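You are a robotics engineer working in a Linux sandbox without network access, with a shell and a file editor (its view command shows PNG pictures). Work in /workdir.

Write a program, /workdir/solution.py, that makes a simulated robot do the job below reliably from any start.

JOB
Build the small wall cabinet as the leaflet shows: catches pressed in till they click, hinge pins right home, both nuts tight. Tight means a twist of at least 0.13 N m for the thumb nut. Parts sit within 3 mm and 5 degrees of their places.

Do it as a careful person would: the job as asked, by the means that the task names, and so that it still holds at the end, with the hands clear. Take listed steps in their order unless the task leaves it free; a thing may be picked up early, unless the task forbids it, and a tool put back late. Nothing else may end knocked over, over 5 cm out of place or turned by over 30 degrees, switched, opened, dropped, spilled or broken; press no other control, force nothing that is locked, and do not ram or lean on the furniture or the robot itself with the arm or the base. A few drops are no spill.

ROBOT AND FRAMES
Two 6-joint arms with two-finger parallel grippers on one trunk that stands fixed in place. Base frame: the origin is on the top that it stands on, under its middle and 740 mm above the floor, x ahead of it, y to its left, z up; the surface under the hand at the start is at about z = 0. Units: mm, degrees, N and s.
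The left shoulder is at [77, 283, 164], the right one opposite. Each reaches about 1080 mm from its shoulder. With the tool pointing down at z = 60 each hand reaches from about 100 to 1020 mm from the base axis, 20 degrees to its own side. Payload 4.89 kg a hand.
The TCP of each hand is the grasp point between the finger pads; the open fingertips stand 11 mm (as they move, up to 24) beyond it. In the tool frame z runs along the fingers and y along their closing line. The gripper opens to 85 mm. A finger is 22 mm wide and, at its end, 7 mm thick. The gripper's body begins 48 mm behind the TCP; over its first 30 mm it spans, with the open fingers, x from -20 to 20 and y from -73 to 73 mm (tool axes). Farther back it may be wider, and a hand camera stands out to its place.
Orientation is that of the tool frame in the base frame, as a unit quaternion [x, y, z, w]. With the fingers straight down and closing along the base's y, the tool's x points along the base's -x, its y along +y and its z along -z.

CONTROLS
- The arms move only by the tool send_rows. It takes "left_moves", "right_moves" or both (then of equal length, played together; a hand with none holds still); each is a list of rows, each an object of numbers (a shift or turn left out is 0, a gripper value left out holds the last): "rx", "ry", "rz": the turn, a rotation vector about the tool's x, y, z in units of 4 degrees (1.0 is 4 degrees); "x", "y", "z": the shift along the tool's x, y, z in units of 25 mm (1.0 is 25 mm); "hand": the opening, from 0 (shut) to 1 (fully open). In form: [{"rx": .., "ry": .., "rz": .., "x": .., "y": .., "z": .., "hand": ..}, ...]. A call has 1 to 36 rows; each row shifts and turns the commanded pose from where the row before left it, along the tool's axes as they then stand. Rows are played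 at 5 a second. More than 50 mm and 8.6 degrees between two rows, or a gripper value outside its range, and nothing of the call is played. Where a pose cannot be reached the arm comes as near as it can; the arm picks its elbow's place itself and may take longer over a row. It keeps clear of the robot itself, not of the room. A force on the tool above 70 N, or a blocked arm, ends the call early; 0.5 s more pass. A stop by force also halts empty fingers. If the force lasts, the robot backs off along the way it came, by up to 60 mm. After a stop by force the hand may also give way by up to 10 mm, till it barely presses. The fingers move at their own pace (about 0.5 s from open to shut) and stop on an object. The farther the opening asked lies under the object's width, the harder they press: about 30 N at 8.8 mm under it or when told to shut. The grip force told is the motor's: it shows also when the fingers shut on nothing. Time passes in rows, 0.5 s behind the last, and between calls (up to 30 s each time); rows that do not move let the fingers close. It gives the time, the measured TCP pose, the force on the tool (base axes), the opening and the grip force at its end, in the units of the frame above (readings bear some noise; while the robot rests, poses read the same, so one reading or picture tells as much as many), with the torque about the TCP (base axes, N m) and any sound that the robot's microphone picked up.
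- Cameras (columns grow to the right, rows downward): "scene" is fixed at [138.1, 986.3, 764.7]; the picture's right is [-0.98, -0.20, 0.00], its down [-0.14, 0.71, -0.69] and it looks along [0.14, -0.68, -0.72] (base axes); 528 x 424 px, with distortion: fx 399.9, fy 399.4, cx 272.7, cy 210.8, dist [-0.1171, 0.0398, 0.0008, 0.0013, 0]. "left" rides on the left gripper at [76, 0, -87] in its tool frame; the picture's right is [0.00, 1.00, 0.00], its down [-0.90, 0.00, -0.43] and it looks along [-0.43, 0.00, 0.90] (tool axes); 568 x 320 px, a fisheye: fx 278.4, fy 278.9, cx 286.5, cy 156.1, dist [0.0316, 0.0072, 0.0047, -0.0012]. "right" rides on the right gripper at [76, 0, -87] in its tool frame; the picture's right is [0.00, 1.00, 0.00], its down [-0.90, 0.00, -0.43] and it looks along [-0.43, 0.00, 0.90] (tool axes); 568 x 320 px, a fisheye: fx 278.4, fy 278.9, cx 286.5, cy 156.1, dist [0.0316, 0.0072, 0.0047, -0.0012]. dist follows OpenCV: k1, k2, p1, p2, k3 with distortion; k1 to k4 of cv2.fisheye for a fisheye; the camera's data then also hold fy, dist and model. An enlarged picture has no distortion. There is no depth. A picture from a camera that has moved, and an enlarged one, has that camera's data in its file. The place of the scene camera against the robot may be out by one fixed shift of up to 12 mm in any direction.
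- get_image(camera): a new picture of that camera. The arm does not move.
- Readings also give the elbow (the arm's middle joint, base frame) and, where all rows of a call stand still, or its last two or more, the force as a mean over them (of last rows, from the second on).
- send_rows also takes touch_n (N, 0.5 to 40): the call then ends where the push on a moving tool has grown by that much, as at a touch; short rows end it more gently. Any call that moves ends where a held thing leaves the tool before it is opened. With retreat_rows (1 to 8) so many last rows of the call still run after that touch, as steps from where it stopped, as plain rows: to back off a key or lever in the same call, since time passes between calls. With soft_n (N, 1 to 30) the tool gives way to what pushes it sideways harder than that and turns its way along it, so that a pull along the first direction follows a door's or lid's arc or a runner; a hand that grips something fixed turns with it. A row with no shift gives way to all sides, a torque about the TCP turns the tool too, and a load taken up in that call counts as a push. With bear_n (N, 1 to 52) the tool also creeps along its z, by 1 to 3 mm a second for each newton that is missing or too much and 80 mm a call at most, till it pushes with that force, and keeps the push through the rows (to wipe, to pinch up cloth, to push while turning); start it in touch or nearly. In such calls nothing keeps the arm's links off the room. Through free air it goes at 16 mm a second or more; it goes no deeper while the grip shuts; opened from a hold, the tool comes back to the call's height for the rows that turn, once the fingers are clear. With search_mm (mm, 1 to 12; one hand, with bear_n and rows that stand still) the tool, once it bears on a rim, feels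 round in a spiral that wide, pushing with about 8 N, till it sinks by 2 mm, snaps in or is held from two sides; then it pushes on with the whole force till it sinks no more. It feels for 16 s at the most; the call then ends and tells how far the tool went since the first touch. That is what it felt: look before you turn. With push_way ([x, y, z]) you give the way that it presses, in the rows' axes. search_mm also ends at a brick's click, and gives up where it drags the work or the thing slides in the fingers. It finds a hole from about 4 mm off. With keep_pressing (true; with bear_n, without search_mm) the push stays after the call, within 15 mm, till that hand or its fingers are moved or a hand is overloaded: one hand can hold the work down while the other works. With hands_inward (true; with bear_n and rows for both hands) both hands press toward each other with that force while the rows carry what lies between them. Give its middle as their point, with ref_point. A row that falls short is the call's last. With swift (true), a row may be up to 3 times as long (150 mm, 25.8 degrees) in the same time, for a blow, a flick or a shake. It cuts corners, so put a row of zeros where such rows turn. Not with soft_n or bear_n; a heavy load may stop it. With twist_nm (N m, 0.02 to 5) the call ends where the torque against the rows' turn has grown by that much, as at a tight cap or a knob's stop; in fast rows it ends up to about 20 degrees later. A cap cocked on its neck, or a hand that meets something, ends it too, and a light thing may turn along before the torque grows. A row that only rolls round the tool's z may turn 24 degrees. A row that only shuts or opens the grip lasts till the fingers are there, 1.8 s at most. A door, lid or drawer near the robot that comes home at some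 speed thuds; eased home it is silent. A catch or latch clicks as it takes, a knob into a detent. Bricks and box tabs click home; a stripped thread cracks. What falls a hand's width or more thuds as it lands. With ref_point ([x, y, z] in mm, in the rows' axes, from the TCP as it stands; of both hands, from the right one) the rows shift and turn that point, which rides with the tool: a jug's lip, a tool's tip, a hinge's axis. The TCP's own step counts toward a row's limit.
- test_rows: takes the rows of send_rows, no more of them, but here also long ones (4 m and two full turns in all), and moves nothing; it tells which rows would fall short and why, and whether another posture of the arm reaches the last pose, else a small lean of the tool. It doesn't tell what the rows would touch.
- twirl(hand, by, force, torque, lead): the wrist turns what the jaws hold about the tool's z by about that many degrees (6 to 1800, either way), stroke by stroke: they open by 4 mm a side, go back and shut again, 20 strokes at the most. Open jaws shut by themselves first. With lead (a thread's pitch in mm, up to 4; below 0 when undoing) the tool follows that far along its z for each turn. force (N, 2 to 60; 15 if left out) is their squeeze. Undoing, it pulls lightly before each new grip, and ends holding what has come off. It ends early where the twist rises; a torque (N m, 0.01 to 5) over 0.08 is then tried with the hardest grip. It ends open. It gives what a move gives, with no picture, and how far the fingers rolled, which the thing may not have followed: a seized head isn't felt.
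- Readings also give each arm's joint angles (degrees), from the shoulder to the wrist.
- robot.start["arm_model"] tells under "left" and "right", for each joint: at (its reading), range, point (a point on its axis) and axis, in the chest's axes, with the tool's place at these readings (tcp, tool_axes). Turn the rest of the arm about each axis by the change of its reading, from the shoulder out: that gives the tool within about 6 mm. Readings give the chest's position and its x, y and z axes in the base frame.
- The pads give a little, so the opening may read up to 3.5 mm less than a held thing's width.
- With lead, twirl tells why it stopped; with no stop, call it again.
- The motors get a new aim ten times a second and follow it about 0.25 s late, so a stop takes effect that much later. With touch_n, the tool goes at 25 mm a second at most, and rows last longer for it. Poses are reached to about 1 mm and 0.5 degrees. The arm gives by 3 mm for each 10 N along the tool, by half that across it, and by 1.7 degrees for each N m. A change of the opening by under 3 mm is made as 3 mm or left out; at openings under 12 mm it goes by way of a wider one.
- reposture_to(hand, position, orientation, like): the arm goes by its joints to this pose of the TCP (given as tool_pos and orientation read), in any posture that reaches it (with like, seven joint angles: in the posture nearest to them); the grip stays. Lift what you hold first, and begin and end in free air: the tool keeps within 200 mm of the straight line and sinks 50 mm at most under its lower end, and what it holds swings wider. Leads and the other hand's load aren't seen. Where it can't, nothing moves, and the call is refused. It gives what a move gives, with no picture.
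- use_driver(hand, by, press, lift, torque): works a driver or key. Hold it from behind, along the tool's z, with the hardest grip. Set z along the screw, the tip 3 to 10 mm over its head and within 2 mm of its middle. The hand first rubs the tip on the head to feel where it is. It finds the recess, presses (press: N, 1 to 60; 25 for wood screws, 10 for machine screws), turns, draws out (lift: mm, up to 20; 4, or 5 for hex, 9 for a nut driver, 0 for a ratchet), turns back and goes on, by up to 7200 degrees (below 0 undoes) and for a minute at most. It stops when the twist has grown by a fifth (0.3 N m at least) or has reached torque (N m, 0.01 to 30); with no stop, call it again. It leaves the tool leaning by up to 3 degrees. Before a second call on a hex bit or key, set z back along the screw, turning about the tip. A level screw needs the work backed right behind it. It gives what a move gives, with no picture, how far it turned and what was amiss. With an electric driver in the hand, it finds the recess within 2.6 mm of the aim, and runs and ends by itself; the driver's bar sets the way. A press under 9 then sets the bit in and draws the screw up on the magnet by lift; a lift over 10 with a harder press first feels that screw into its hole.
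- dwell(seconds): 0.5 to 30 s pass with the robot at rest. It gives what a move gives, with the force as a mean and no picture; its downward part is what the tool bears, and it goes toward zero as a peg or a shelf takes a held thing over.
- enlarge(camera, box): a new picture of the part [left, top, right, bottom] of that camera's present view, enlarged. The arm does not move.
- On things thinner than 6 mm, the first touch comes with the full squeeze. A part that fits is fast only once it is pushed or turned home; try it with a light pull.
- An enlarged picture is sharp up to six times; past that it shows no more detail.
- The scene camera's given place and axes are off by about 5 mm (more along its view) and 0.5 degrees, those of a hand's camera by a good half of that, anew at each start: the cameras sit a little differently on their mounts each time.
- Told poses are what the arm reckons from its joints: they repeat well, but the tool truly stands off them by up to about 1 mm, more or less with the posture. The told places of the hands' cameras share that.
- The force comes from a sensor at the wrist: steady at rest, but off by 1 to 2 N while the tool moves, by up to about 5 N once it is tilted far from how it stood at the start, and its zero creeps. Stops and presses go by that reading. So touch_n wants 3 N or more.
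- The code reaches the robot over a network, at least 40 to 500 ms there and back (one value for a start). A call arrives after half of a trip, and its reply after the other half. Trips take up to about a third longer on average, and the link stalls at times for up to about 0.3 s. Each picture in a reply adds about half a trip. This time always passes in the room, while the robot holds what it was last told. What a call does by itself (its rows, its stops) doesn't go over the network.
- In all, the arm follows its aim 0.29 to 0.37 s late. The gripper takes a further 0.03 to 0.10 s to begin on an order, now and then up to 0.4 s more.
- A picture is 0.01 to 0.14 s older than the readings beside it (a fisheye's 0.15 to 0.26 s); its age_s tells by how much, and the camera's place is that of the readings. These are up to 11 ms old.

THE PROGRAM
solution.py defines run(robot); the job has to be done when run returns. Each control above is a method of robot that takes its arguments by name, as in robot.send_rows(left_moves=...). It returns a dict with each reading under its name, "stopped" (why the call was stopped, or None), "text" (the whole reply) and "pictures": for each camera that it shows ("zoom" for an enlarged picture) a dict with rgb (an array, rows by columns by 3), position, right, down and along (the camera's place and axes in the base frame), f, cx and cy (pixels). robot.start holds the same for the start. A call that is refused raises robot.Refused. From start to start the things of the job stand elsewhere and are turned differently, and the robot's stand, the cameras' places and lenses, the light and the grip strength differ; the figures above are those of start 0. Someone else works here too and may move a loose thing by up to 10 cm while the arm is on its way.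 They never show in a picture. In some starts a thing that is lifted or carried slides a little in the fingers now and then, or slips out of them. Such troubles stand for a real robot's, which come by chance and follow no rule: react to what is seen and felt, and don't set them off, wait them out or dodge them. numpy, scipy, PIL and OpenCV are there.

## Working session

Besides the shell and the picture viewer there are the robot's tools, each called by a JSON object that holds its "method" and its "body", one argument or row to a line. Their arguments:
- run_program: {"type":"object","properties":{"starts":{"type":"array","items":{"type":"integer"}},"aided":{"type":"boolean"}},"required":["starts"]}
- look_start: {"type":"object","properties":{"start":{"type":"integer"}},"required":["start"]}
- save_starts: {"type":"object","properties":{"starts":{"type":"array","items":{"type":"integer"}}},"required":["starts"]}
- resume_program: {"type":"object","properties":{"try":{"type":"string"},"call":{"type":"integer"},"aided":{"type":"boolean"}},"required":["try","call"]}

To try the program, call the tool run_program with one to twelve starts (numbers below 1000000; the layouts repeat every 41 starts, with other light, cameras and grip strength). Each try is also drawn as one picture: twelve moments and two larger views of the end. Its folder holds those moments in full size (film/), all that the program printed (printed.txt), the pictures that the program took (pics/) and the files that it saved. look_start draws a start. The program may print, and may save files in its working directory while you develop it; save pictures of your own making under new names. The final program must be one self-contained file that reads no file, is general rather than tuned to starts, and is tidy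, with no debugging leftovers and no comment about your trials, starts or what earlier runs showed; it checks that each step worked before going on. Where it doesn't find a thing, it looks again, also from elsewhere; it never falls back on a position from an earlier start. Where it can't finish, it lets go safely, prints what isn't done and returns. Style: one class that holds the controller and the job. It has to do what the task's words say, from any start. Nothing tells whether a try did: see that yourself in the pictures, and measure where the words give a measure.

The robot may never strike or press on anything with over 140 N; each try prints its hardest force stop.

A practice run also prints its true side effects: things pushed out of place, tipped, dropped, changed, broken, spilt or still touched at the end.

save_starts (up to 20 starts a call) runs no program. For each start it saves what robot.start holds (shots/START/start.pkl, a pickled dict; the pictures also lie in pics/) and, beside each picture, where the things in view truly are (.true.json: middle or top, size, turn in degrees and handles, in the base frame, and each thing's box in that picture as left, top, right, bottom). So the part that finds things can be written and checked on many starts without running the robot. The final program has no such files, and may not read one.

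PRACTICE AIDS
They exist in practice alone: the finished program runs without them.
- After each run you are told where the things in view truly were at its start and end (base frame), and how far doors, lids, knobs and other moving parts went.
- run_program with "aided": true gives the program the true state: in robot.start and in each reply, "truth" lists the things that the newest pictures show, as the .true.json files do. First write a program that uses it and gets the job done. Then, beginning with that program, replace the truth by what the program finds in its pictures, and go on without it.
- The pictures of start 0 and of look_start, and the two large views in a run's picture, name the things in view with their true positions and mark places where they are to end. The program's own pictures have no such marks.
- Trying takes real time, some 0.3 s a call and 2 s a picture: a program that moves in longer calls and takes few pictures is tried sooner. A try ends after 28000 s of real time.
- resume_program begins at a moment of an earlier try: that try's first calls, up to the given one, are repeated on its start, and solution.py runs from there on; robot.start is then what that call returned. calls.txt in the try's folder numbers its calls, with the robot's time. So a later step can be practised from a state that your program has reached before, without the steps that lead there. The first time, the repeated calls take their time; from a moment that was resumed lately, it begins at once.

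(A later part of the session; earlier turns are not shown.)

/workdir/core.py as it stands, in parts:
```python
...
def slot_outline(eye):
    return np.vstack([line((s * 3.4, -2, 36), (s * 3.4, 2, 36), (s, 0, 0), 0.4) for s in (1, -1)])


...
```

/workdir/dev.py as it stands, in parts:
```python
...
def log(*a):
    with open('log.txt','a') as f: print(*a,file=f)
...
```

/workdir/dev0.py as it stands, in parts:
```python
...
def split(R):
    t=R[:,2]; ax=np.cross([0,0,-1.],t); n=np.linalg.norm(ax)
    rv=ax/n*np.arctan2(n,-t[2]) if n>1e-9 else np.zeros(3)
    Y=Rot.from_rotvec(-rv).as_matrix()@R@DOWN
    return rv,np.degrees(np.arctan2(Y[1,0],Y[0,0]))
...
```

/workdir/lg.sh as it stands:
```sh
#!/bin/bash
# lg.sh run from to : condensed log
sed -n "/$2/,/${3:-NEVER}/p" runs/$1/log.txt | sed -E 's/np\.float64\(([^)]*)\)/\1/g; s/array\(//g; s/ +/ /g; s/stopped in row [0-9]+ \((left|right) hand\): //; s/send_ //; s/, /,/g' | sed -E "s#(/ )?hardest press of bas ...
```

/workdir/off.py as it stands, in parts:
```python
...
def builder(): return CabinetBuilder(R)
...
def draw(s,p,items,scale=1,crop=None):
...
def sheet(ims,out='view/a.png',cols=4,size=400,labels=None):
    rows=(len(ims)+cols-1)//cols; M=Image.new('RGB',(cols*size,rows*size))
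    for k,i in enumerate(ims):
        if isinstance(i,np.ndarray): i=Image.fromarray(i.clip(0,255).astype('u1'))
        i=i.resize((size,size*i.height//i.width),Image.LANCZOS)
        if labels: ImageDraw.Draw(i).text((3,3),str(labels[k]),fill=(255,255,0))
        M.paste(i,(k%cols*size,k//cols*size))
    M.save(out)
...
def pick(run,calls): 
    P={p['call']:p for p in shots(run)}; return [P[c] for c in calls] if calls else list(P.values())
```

{"method": "run_program", "body": {
  "starts": [168,169,173,175,178,179,186,193],
  "aided": true
}}

```text
start 168: the program ran to its end; ended at 397 s after 192 calls; force stops 0; side effects: none; picture: runs/031_start168/film.png
truly, at the start (base frame, mm): small cabinet middle [363.0, 71.0, 46.0], turned -91.0 degrees; slotted shelf middle [338.0, -170.0, 42.0], turned -14.0 degrees; slotted shelf middle [329.0, -204.0, 42.0], turned -14.0 degrees; long divider middle [346.0, -136.0, 35.0], turned -14.0 degrees; guard rail middle [320.0, -239.0, 22.0], turned -104.0 degrees; guard rail middle [312.0, -273.0, 22.0], turned -104.0 degrees; guard rail middle [303.0, -307.0, 22.0], turned -104.0 degrees; small cabinet door middle [321.0, 510.0, 51.0], turned -160.0 degrees; hinge pin middle [165.0, 283.0, 24.0], turned 15.0 degrees; spacer middle [352.0, 294.0, 10.0], turned 116.0 degrees; hinge pin middle [165.0, -38.0, 24.0], turned 165.0 degrees; spacer middle [178.0, -128.0, 10.0], turned -21.0 degrees; pull bar middle [295.0, -340.0, 22.0], turned -14.0 degrees; magnet catch middle [40.0, 168.0, 7.0], turned -58.0 degrees; thumb nut middle [62.0, 245.0, 9.0], turned -43.0 degrees; magnet catch middle [113.0, 138.0, 7.0], turned -2.0 degrees
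truly, at the end (base frame, mm): small cabinet middle [329.0, -41.0, 46.0], turned -95.0 degrees; slotted shelf middle [362.0, -180.0, 88.0], turned 165.0 degrees; slotted shelf middle [313.0, -277.0, 42.0], turned -5.0 degrees; long divider middle [319.0, -207.0, 35.0], turned -5.0 degrees; guard rail middle [309.0, -312.0, 22.0], turned -95.0 degrees; guard rail middle [306.0, -347.0, 22.0], turned -95.0 degrees; guard rail middle [303.0, -382.0, 22.0], turned -95.0 degrees; small cabinet door middle [321.0, 510.0, 51.0], turned -160.0 degrees; hinge pin middle [165.0, 283.0, 24.0], turned 15.0 degrees; spacer middle [352.0, 294.0, 10.0], turned 116.0 degrees; hinge pin middle [165.0, -38.0, 24.0], turned 165.0 degrees; spacer middle [178.0, -128.0, 10.0], turned -21.0 degrees; pull bar middle [300.0, -416.0, 22.0], turned -5.0 degrees; magnet catch middle [40.0, 168.0, 7.0], turned -58.0 degrees; thumb nut middle [62.0, 245.0, 9.0], turned -43.0 degrees; magnet catch middle [113.0, 138.0, 7.0], turned -2.0 degrees
shelf 1: the shelf did not go in*6; Not done: shelf 1, shelf 2, divider, rail 1, rail 2, rail 3, door, hin

start 169: the program ran to its end; ended at 867 s after 515 calls; force stops 0; side effects: none; picture: runs/031_start169/film.png
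truly, at the start (base frame, mm): small cabinet middle [362.0, 91.0, 46.0], turned 4.0 degrees; slotted shelf middle [315.0, -105.0, 42.0], turned 0.0 degrees; slotted shelf middle [315.0, -140.0, 42.0], turned 0.0 degrees; long divider middle [315.0, -70.0, 35.0], turned 0.0 degrees; guard rail middle [315.0, -175.0, 22.0], turned -90.0 degrees; guard rail middle [315.0, -210.0, 22.0], turned -90.0 degrees; guard rail middle [315.0, -245.0, 22.0], turned -90.0 degrees; small cabinet door middle [415.0, 540.0, 51.0], turned 172.0 degrees; hinge pin middle [165.0, 333.0, 24.0], turned 15.0 degrees; spacer middle [76.0, 165.0, 10.0], turned 49.0 degrees; hinge pin middle [165.0, 11.0, 24.0], turned 165.0 degrees; spacer middle [51.0, 69.0, 10.0], turned 162.0 degrees; pull bar middle [273.0, -329.0, 4.0], turned -167.0 degrees; magnet catch middle [60.0, 222.0, 7.0], turned 75.0 degrees; thumb nut middle [316.0, 320.0, 9.0], turned 3.0 degrees; magnet catch middle [118.0, 189.0, 7.0], turned 76.0 degrees
truly, at the end (base frame, mm): small cabinet middle [350.0, 89.0, 46.0], turned 4.0 degrees; slotted shelf middle [303.0, 93.0, 42.0], turned -86.0 degrees; slotted shelf middle [395.0, 100.0, 42.0], turned -86.0 degrees; long divider middle [349.0, 96.0, 35.0], turned 4.0 degrees; guard rail middle [315.0, -175.0, 22.0], turned -90.0 degrees; guard rail middle [315.0, -210.0, 22.0], turned -90.0 degrees; guard rail middle [315.0, -245.0, 22.0], turned -90.0 degrees; small cabinet door middle [350.0, 89.0, 106.0], turned 5.0 degrees; hinge pin middle [165.0, 333.0, 24.0], turned 15.0 degrees; spacer middle [76.0, 165.0, 10.0], turned 49.0 degrees; hinge pin middle [165.0, 11.0, 24.0], turned 165.0 degrees; spacer middle [51.0, 69.0, 10.0], turned 162.0 degrees; pull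 bar middle [273.0, -329.0, 4.0], turned -167.0 degrees; magnet catch middle [60.0, 222.0, 7.0], turned 75.0 degrees; thumb nut middle [316.0, 320.0, 9.0], turned 3.0 degrees; magnet catch middle [118.0, 189.0, 7.0], turned 76.0 degrees
divider: the divider did not go in; door: the door's knuckles did not go between the cabinet's; hinge pin 1: no hand can take the pin*6; Not done: hinge pin 1, hinge pin 2, spacer 1, spacer 2, pull bar, nut

start 173: the program ran to its end; ended at 599 s after 282 calls; force stops 0; side effects: none; picture: runs/031_start173/film.png
truly, at the start (base frame, mm): small cabinet middle [409.0, 182.0, 46.0], turned -91.0 degrees; slotted shelf middle [410.0, -74.0, 42.0], turned 5.0 degrees; slotted shelf middle [413.0, -109.0, 42.0], turned 5.0 degrees; long divider middle [407.0, -39.0, 35.0], turned 5.0 degrees; guard rail middle [417.0, -144.0, 22.0], turned -85.0 degrees; guard rail middle [420.0, -179.0, 22.0], turned -85.0 degrees; guard rail middle [423.0, -214.0, 22.0], turned -85.0 degrees; small cabinet door middle [435.0, 562.0, 51.0], turned -170.0 degrees; hinge pin middle [205.0, 365.0, 24.0], turned 15.0 degrees; spacer middle [130.0, 142.0, 10.0], turned -134.0 degrees; hinge pin middle [203.0, 44.0, 24.0], turned 164.0 degrees; spacer middle [256.0, 39.0, 10.0], turned 155.0 degrees; pull bar middle [314.0, -342.0, 4.0], turned 19.0 degrees; magnet catch middle [205.0, 223.0, 12.0], turned -90.0 degrees; thumb nut middle [131.0, 247.0, 9.0], turned -122.0 degrees; magnet catch middle [103.0, 70.0, 7.0], turned -138.0 degrees
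truly, at the end (base frame, mm): small cabinet middle [410.0, 183.0, 46.0], turned -92.0 degrees; slotted shelf middle [418.0, 228.0, 42.0], turned -2.0 degrees; slotted shelf middle [415.0, 136.0, 42.0], turned -2.0 degrees; long divider middle [417.0, 182.0, 35.0], turned 88.0 degrees; guard rail middle [417.0, -144.0, 22.0], turned -85.0 degrees; guard rail middle [420.0, -179.0, 22.0], turned -85.0 degrees; guard rail middle [423.0, -214.0, 22.0], turned -85.0 degrees; small cabinet door middle [410.0, 182.0, 106.0], turned -92.0 degrees; hinge pin middle [296.0, 51.0, 85.0], turned -176.0 degrees; spacer middle [130.0, 142.0, 10.0], turned -134.0 degrees; hinge pin middle [303.0, 320.0, 85.0], turned -4.0 degrees; spacer middle [256.0, 39.0, 10.0], turned 155.0 degrees; pull bar middle [314.0, -342.0, 4.0], turned 19.0 degrees; magnet catch middle [204.0, 222.0, 12.0], turned -90.0 degrees; thumb nut middle [131.0, 247.0, 9.0], turned -122.0 degrees; magnet catch middle [103.0, 70.0, 7.0], turned -138.0 degrees

start 175: the program ran to its end; ended at 348 s after 189 calls; force stops 0; side effects: none; picture: runs/031_start175/film.png
truly, at the start (base frame, mm): small cabinet middle [414.0, 231.0, 46.0], turned -91.0 degrees; slotted shelf middle [420.0, -18.0, 42.0], turned 5.0 degrees; slotted shelf middle [423.0, -53.0, 42.0], turned 5.0 degrees; long divider middle [416.0, 17.0, 35.0], turned 5.0 degrees; guard rail middle [426.0, -88.0, 22.0], turned -85.0 degrees; guard rail middle [429.0, -123.0, 22.0], turned -85.0 degrees; guard rail middle [432.0, -158.0, 22.0], turned -85.0 degrees; small cabinet door middle [416.0, 650.0, 51.0], turned 167.0 degrees; hinge pin middle [216.0, 434.0, 24.0], turned 17.0 degrees; spacer middle [79.0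, 251.0, 10.0], turned 159.0 degrees; hinge pin middle [223.0, 113.0, 24.0], turned 166.0 degrees; spacer middle [94.0, 94.0, 10.0], turned -148.0 degrees; pull bar middle [472.0, -220.0, 9.0], turned 160.0 degrees; magnet catch middle [130.0, 280.0, 7.0], turned -145.0 degrees; thumb nut middle [191.0, 539.0, 9.0], turned 148.0 degrees; magnet catch middle [129.0, 227.0, 7.0], turned -35.0 degrees
truly, at the end (base frame, mm): small cabinet middle [427.0, 97.0, 46.0], turned -100.0 degrees; slotted shelf middle [401.0, -18.0, 82.0], turned 4.0 degrees; slotted shelf middle [401.0, -141.0, 42.0], turned -8.0 degrees; long divider middle [412.0, -71.0, 35.0], turned -8.0 degrees; guard rail middle [396.0, -176.0, 22.0], turned -98.0 degrees; guard rail middle [391.0, -211.0, 22.0], turned -98.0 degrees; guard rail middle [387.0, -245.0, 22.0], turned -98.0 degrees; small cabinet door middle [416.0, 650.0, 51.0], turned 167.0 degrees; hinge pin middle [216.0, 434.0, 24.0], turned 17.0 degrees; spacer middle [79.0, 251.0, 10.0], turned 159.0 degrees; hinge pin middle [223.0, 113.0, 24.0], turned 166.0 degrees; spacer middle [94.0, 94.0, 10.0], turned -148.0 degrees; pull bar middle [418.0, -306.0, 10.0], turned 155.0 degrees; magnet catch middle [130.0, 280.0, 7.0], turned -145.0 degrees; thumb nut middle [191.0, 539.0, 9.0], turned 148.0 degrees; magnet catch middle [129.0, 227.0, 7.0], turned -35.0 degrees
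shelf 1: the shelf did not go in*6; Not done: shelf 1, shelf 2, divider, rail 1, rail 2, rail 3, door, hin

start 178: the program ran to its end; ended at 607 s after 303 calls; force stops 0; side effects: none; picture: runs/031_start178/film.png
truly, at the start (base frame, mm): small cabinet middle [357.0, 109.0, 46.0], turned 179.0 degrees; slotted shelf middle [238.0, -121.0, 42.0], turned -2.0 degrees; slotted shelf middle [237.0, -156.0, 42.0], turned -2.0 degrees; long divider middle [239.0, -86.0, 35.0], turned -2.0 degrees; guard rail middle [236.0, -191.0, 22.0], turned -92.0 degrees; guard rail middle [234.0, -226.0, 22.0], turned -92.0 degrees; guard rail middle [233.0, -261.0, 22.0], turned -92.0 degrees; small cabinet door middle [366.0, 533.0, 51.0], turned 177.0 degrees; spacer middle [292.0, 343.0, 10.0], turned -178.0 degrees; hinge pin middle [165.0, 11.0, 24.0], turned 165.0 degrees; pull bar middle [259.0, -328.0, 4.0], turned -178.0 degrees; magnet catch middle [165.0, 190.0, 12.0], turned -90.0 degrees; thumb nut middle [112.0, 148.0, 9.0], turned 71.0 degrees; magnet catch middle [68.0, 193.0, 7.0], turned 59.0 degrees; thumb nut middle [34.0, 148.0, 9.0], turned -55.0 degrees; leaflet middle [636.0, 160.0, 133.0], turned -91.0 degrees
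truly, at the end (base frame, mm): small cabinet middle [331.0, 107.0, 46.0], turned -179.0 degrees; slotted shelf middle [285.0, 99.0, 42.0], turned -89.0 degrees; slotted shelf middle [377.0, 101.0, 42.0], turned 91.0 degrees; long divider middle [332.0, 100.0, 35.0], turned 1.0 degrees; guard rail middle [236.0, -191.0, 22.0], turned -92.0 degrees; guard rail middle [234.0, -226.0, 22.0], turned -92.0 degrees; guard rail middle [233.0, -261.0, 22.0], turned -92.0 degrees; small cabinet door middle [331.0, 106.0, 106.0], turned -179.0 degrees; hinge pin middle [464.0, 220.0, 85.0], turned 89.0 degrees; spacer middle [292.0, 343.0, 10.0], turned -178.0 degrees; hinge pin middle [164.0, 11.0, 24.0], turned -179.0 degrees; pull bar middle [259.0, -328.0, 4.0], turned -178.0 degrees; magnet catch middle [160.0, 189.0, 12.0], turned -89.0 degrees; thumb nut middle [112.0, 148.0, 9.0], turned 71.0 degrees; magnet catch middle [68.0, 193.0, 7.0], turned 59.0 degrees; thumb nut middle [34.0, 148.0, 9.0], turned -55.0 degrees
hinge pin 1: the pin did not go home; hinge pin 2: no hand can take the pin*6

start 179: the program ran to its end; ended at 364 s after 186 calls; force stops 0; side effects: none; picture: runs/031_start179/film.png
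truly, at the start (base frame, mm): small cabinet middle [390.0, 160.0, 46.0], turned -90.0 degrees; slotted shelf middle [296.0, -116.0, 42.0], turned -4.0 degrees; slotted shelf middle [294.0, -151.0, 42.0], turned -4.0 degrees; long divider middle [298.0, -81.0, 35.0], turned -4.0 degrees; guard rail middle [291.0, -186.0, 22.0], turned -94.0 degrees; guard rail middle [289.0, -221.0, 22.0], turned -94.0 degrees; guard rail middle [287.0, -256.0, 22.0], turned -94.0 degrees; small cabinet door middle [408.0, 550.0, 51.0], turned -162.0 degrees; hinge pin middle [215.0, 333.0, 24.0], turned 15.0 degrees; spacer middle [286.0, -21.0, 10.0], turned 109.0 degrees; hinge pin middle [215.0, 11.0, 24.0], turned 165.0 degrees; spacer middle [408.0, 358.0, 10.0], turned 21.0 degrees; pull bar middle [220.0, -316.0, 8.0], turned -175.0 degrees; magnet catch middle [99.0, 119.0, 7.0], turned 178.0 degrees; magnet catch middle [105.0, 163.0, 7.0], turned 158.0 degrees; thumb nut middle [247.0, 58.0, 9.0], turned -161.0 degrees
truly, at the end (base frame, mm): small cabinet middle [306.0, 18.0, 46.0], turned -94.0 degrees; slotted shelf middle [324.0, -117.0, 85.0], turned 176.0 degrees; slotted shelf middle [274.0, -229.0, 42.0], turned 5.0 degrees; long divider middle [269.0, -159.0, 35.0], turned 5.0 degrees; guard rail middle [277.0, -264.0, 22.0], turned -85.0 degrees; guard rail middle [280.0, -299.0, 22.0], turned -85.0 degrees; guard rail middle [283.0, -334.0, 22.0], turned -85.0 degrees; small cabinet door middle [408.0, 550.0, 51.0], turned -162.0 degrees; hinge pin middle [225.0, 329.0, 24.0], turned 168.0 degrees; spacer middle [251.0, -135.0, 10.0], turned 121.0 degrees; hinge pin middle [164.0, 15.0, 24.0], turned -11.0 degrees; spacer middle [408.0, 358.0, 10.0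], turned 21.0 degrees; pull bar middle [224.0, -401.0, 4.0], turned -175.0 degrees; magnet catch middle [99.0, 119.0, 7.0], turned 178.0 degrees; thumb nut middle [139.0, 307.0, 9.0], turned 136.0 degrees; magnet catch middle [105.0, 163.0, 7.0], turned 158.0 degrees
shelf 1: the shelf did not go in*6; Not done: shelf 1, shelf 2, divider, rail 1, rail 2, rail 3, door, hin

start 186: the program ran to its end; ended at 618 s after 291 calls; force stops 0; side effects: none; picture: runs/031_start186/film.png
truly, at the start (base frame, mm): small cabinet middle [397.0, 164.0, 46.0], turned -78.0 degrees; slotted shelf middle [338.0, -109.0, 42.0], turned 3.0 degrees; slotted shelf middle [340.0, -144.0, 42.0], turned 3.0 degrees; long divider middle [336.0, -74.0, 35.0], turned 3.0 degrees; guard rail middle [342.0, -179.0, 22.0], turned -87.0 degrees; guard rail middle [344.0, -214.0, 22.0], turned -87.0 degrees; guard rail middle [346.0, -249.0, 22.0], turned -87.0 degrees; small cabinet door middle [492.0, 546.0, 51.0], turned -172.0 degrees; hinge pin middle [204.0, 365.0, 24.0], turned 17.0 degrees; spacer middle [59.0, 48.0, 10.0], turned -68.0 degrees; hinge pin middle [215.0, 44.0, 24.0], turned 167.0 degrees; spacer middle [146.0, 86.0, 10.0], turned -98.0 degrees; pull bar middle [348.0, -284.0, 22.0], turned 3.0 degrees; magnet catch middle [88.0, 240.0, 7.0], turned 143.0 degrees; thumb nut middle [190.0, 293.0, 19.0], turned -23.0 degrees; magnet catch middle [148.0, 228.0, 7.0], turned 84.0 degrees
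truly, at the end (base frame, mm): small cabinet middle [400.0, 162.0, 46.0], turned -78.0 degrees; slotted shelf middle [416.0, 118.0, 42.0], turned 12.0 degrees; slotted shelf middle [396.0, 208.0, 42.0], turned 12.0 degrees; long divider middle [406.0, 163.0, 35.0], turned -78.0 degrees; guard rail middle [342.0, -179.0, 22.0], turned -87.0 degrees; guard rail middle [344.0, -214.0, 22.0], turned -87.0 degrees; guard rail middle [346.0, -249.0, 22.0], turned -87.0 degrees; small cabinet door middle [400.0, 161.0, 106.0], turned -78.0 degrees; hinge pin middle [264.0, 271.0, 85.0], turned -171.0 degrees; spacer middle [59.0, 48.0, 10.0], turned -68.0 degrees; hinge pin middle [319.0, 7.0, 85.0], turned 16.0 degrees; spacer middle [146.0, 86.0, 10.0], turned -98.0 degrees; pull bar middle [348.0, -284.0, 22.0], turned 3.0 degrees; magnet catch middle [88.0, 240.0, 7.0], turned 143.0 degrees; thumb nut middle [190.0, 293.0, 19.0], turned -23.0 degrees; magnet catch middle [148.0, 228.0, 7.0], turned 84.0 degrees

start 193: the program ran to its end; ended at 819 s after 345 calls; force stops 0; side effects: none; picture: runs/031_start193/film.png
truly, at the start (base frame, mm): small cabinet middle [355.0, 0.0, 46.0], turned 1.0 degrees; slotted shelf middle [326.0, -200.0, 42.0], turned 3.0 degrees; slotted shelf middle [328.0, -235.0, 42.0], turned 3.0 degrees; long divider middle [324.0, -165.0, 35.0], turned 3.0 degrees; guard rail middle [330.0, -270.0, 22.0], turned -87.0 degrees; guard rail middle [331.0, -305.0, 22.0], turned -87.0 degrees; guard rail middle [333.0, -340.0, 22.0], turned -87.0 degrees; small cabinet door middle [446.0, 449.0, 51.0], turned 169.0 degrees; hinge pin middle [165.0, 233.0, 24.0], turned 15.0 degrees; spacer middle [50.0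, 99.0, 10.0], turned -24.0 degrees; hinge pin middle [165.0, -88.0, 24.0], turned 165.0 degrees; spacer middle [195.0, -213.0, 10.0], turned 100.0 degrees; pull bar middle [335.0, -375.0, 22.0], turned 3.0 degrees; magnet catch middle [107.0, 136.0, 7.0], turned -27.0 degrees; thumb nut middle [374.0, 209.0, 9.0], turned 70.0 degrees; magnet catch middle [81.0, -9.0, 7.0], turned 136.0 degrees
truly, at the end (base frame, mm): small cabinet middle [343.0, 5.0, 46.0], turned 1.0 degrees; slotted shelf middle [297.0, 11.0, 42.0], turned -89.0 degrees; slotted shelf middle [389.0, 13.0, 42.0], turned -89.0 degrees; long divider middle [343.0, 12.0, 35.0], turned 1.0 degrees; guard rail middle [330.0, -271.0, 22.0], turned -87.0 degrees; guard rail middle [331.0, -305.0, 22.0], turned -87.0 degrees; guard rail middle [333.0, -340.0, 22.0], turned -87.0 degrees; small cabinet door middle [343.0, 5.0, 106.0], turned 1.0 degrees; hinge pin middle [480.0, -103.0, 85.0], turned -83.0 degrees; spacer middle [39.0, 91.0, 10.0], turned -23.0 degrees; hinge pin middle [210.0, -108.0, 85.0], turned 90.0 degrees; spacer middle [195.0, -213.0, 10.0], turned 100.0 degrees; pull bar middle [335.0, -375.0, 22.0], turned 3.0 degrees; magnet catch middle [107.0, 136.0, 7.0], turned -27.0 degrees; thumb nut middle [374.0, 209.0, 9.0], turned 70.0 degrees; magnet catch middle [81.0, -9.0, 7.0], turned 136.0 degrees
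shelf 1: the shelf did not go in; divider: the divider did not go in
```

```bash
cd /workdir; W=170 ./lg.sh 031_start168 "== shelf 1" | head -24; for r in 169 173 178 186 193; do echo $r; W=120 ./lg.sh 031_start$r "== shelf 1" "== door" | grep "short\|true\|slots\|held\|SETB" | sed -E 's/^#[0-9]+ +//' | paste -sd'|' | cut -c1-1300; done
```

```text
== shelf 1 at call 53,116 s,cpu 93
#58 pick shelf left 888 lean 0 at [-0. 0. 38.]
#59 shelf examine [(1.6,1.0,[ 338.2,-170.3,41.7]),165.9,0.0)]
#64 grip 6.0 [-0.1 0.4 0.4] [0.2 0.27 0.19]
#69 cabinet 0.83 0.98 [370.24 71.25 -0.52] -91.47
#70 held shelf 0.97 [ 0.4 -0.1 -2.6] [-3.1 0. ]
 #78 167s l touch_n=5 [373.5,116.7,149.3] F [0.3,0.7,-0.8] T [-0.07,0.02,0.02] w 6.0 | touch; 
#78 short 72.47
 #79 191s l bear_n=8.0 search_mm=3.5 [368.8,117.6,114.5] F [-2.0,-4.7,8.6] T [-0.16,-0.02,0.1] w 6.0 | the left tool went since the first touch: [-1.4,0.8,-1.4]
 #80 192s l touch_n=6 [368.4,118.4,113.3] F [0.3,-1.5,-0.4] T [-0.07,-0.01,0.02] w 6.0 | touch; 
#80 short 36.47 [ 5.99 1.08 -36.19]
 #83 198s l touch_n=6 [369.4,119.0,112.7] F [0.3,0.1,1.0] T [-0.13,-0.04,-0.01] w 6.0 | touch; 
#83 short 35.87 [ 4.98 1.71 -35.64]
 #86 204s l touch_n=6 [369.5,119.2,112.6] F [0.4,0.3,0.6] T [-0.12,-0.03,-0.01] w 6.0 | touch; 
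#86 short 35.77 [ 4.88 1.91 -35.55]
#87 SETBACK shelf 1 the shelf did not go in
#90 cabinet 0.82 0.98 [364.07 72.8 -0.56] -92.16
#91 held shelf 0.72 [-3.9 0. -7.3] [17.4 -0.2]
 #99 225s l touch_n=5 [366.7,118.3,113.0] F [0.8,0.3,1.5] T [-0.09,0.08,0.05] w 6.0 | touch; 
#99 short 36.21
 #102 231s l touch_n=6 [366.9,118.1,112.9] F [0.5,0.6,1.1] T [-0.08,0.02,0.03] w 6.0 | touch; 
#102 short 36.11 [ 1.81 -0.63 -36.06]
 #105 237s l touch_n=6 [366.8,118.2,112.9] F [0.1,0.1,0.8] T [-0.04,-0.02,0.01] w 6.0 | touch; 
#105 short 36.11 [ 1.91 -0.53 -36.06]
169
held shelf 0.97 [ 0.2 -0.1 -0.6] [0.2 0. ]|short -0.34|true 0.54|true 0.54|true -0.26|true -0.27|true -0.16|held shelf 0.96 [ 0.3 -0.1 -0.5] [0.3 0. ]|short -0.06|true -0.21|slots left [(0.55,0.5),(0.18,0.5)]|true -0.55|true -0.03|slots left [(0.0,0.5),(0.09,0.5)]|held divider 0.92 [ 0.8 -0.1 -0.7] [-0.7 0.1]|short 68.81|short 41.61 [ -0.06 -3.35 -41.61]|short 41.81 [ -0.04 -3.65 -41.81]|short 41.61 [ -0.06 -3.35 -41.61]|SETBACK divider the divider did not go in|slots right [(-0.34,0.5),(-1.16,0.5)]|true -1.16|true 0.46|true 0.46|true 0.26|true 0.26|true 0.17|slots right [(-0.46,0.5),(-0.45,0.5)]|true -0.46|true -0.07|true -0.45|true -0.58|true 0.43|true 0.34|true 0.34|true 0.34|true 0.36|true 0.36|true 0.37|slots right [(-0.04,0.65),(0.19,0.5)]|held divider 0.94 [-0.7 -0.1 -0.5] [-9.6 -0. ]|short -0.09
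173
held shelf 0.92 [-0.1 -0.1 -0.1] [0.8 0. ]|short -0.31|true 0.88|true -0.22|true -0.12|held shelf 0.91 [-0.1 -0.1 -0.1] [0.9 0. ]|short 0.06|true 0.53|true 0.22|true -0.18|slots right [(-0.09,0.5),(-0.51,0.5)]|true -0.51|true -0.11|slots right [(-0.12,0.5),(-0.16,0.5)]|held divider 0.9 [-0.1 -0.2 0.8] [0.5 0. ]|short 0.59
178
held shelf 0.98 [ 0.7 -0. -1.2] [-2.7 -0.1]|short 72.88|short 1.58 [ 1.8 -0.41 -1.49]|true -1.7|true 0.02|held shelf 0.99 [ 0.4 -0.1 0.1] [-0.9 0. ]|short 0.11|true -0.21|slots left [(-0.65,0.5),(-0.05,0.5)]|true 0.65|true 0.46|true 0.55|true -0.44|true -0.24|true -0.24|true -0.24|true -0.24|true -0.14|slots left [(0.05,0.5),(-0.01,0.5)]|held divider 0.93 [ 0.9 -0.1 -0.6] [-0.7 0.1]|short -0.27
186
held shelf 0.97 [ 0.4 -0.1 -2. ] [-1.2 0.1]|short 0.06|true 0.29|true 0.29|true -0.63|true -0.63|true 0.61|true -0.41|true -0.31|true -0.31|true -0.29|held shelf 0.93 [ 0. -0. 0.1] [1. 0.]|short 0.04|true -0.84|true 0.48|true 0.5|true -0.5|true 0.28|true 0.11|slots left [(-0.44,0.85),(-0.46,0.5)]|true -0.44|true 0.29|true 0.23|true 0.11|true -0.46|true -0.46|true 0.38|true 0.38|true -0.5|true -0.5|true -0.6|true -0.6|true 0.3|slots left [(-0.13,0.95),(0.27,0.5)]|held divider 0.85 [ 1.3 -0.1 0.2] [-0.4 0.1]|short -0.27
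193
held shelf 1.0 [ 0.3 -0.1 -1.5] [-2.3 0.1]|short 73.03|short 60.33 [ 0.18 -0.69 -60.37]|short 60.23 [ 0.16 -0.29 -60.27]|short 59.93 [ 0.05 -0.29 -59.97]|SETBACK shelf 1 the shelf did not go in|held shelf 0.99 [-0.8 -0.1 -0. ] [ 6.4 -0. ]|short 74.39|short 0.89 [-2.96 0.15 -0.67]|true 2.99|true 0.27|true 0.22|true -0.05|held shelf 0.95 [ 0.1 -0.1 0.5] [0.1 0. ]|short 0.58|true 1.05|true 0.36|true 0.55|true -0.34|true -0.35|true -0.35|true -0.25|true 0.05|slots left [(0.82,0.5),(0.12,0.5)]|true -0.82|true -0.13|slots left [(0.05,0.5),(-0.02,0.5)]|held divider 0.92 [ 1.2 -0.1 -0.2] [-0.7 0. ]|short 73.0|short 42.8 [ 1.54 -0.26 -42.79]|short 42.2 [ 0.83 -0.28 -42.19]|short 42.5 [ 1.54 -0.36 -42.49]|SETBACK divider the divider did not go in|slots right [(0.1,0.5),(-0.43,0.5)]|true -0.43|true 0.09|slots right [(0.1,0.5),(-0.02,0.5)]|held divider 0.84 [-0.7 -0.2 -0.6] [10. 0.1]|short -0.46
```

```bash
cd /workdir && cat > t.py <<'E'
from off import *
ims=[];lab=[]
for r in ('031_start169','031_start173','031_start186','031_start193'):
    calls=[int(l.split()[0][1:]) for l in open('runs/%s/log.txt'%r) if ' slots ' in l][:3:2]
    for p in pick('runs/'+r,calls[:1]):
        s=builder(); s.mount[p['hand']]=p['mount']
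        for n,pose,*_ in p['things']:
            if n=='shelf': ims.append(draw(s,p,[(pose,lambda e:slot_outline(e)[::3])],4,110)); lab.append(r[-3:])
sheet(ims,cols=4,size=330,labels=lab)
E
python3 t.py; for r in runs/02[3-8]*; do for st in "shelf 1" "shelf 2" divider; do sed -n "/== $st/,/== [a-z]/p" $r/log.txt | grep -m1 "  short" | awk '{printf "%s ", $3}'; done; echo -n "| "; done 2>/dev/null
```

```text
-0.33 -0.61 1.07 | -0.3 -0.05 0.13 | 0.36 0.47 0.41 | -0.39 0.16 -0.1 | -0.77 -0.64 -0.18 | 0.12 -0.12 -0.24 | -0.24 -0.17 0.21 | -0.14 74.14 -0.07 | -0.53 0.12 -0.51 | -0.35 -0.22 0.13 | -0.65 -0.34 -1.07 | 0.08 0.11 0.01 | | | | | | | | | | | | | | | | | | | | | | -0.2 -0.23 40.31 | 0.53 0.25 1.04 | -0.77 -0.79 -0.56 | -0.28 -1.04 -0.91 | -0.19 -0.02 0.14 | 0.07 -0.21 -0.03 | -0.08 0.25 67.16 | 0.12 0.08 42.61 | 
```

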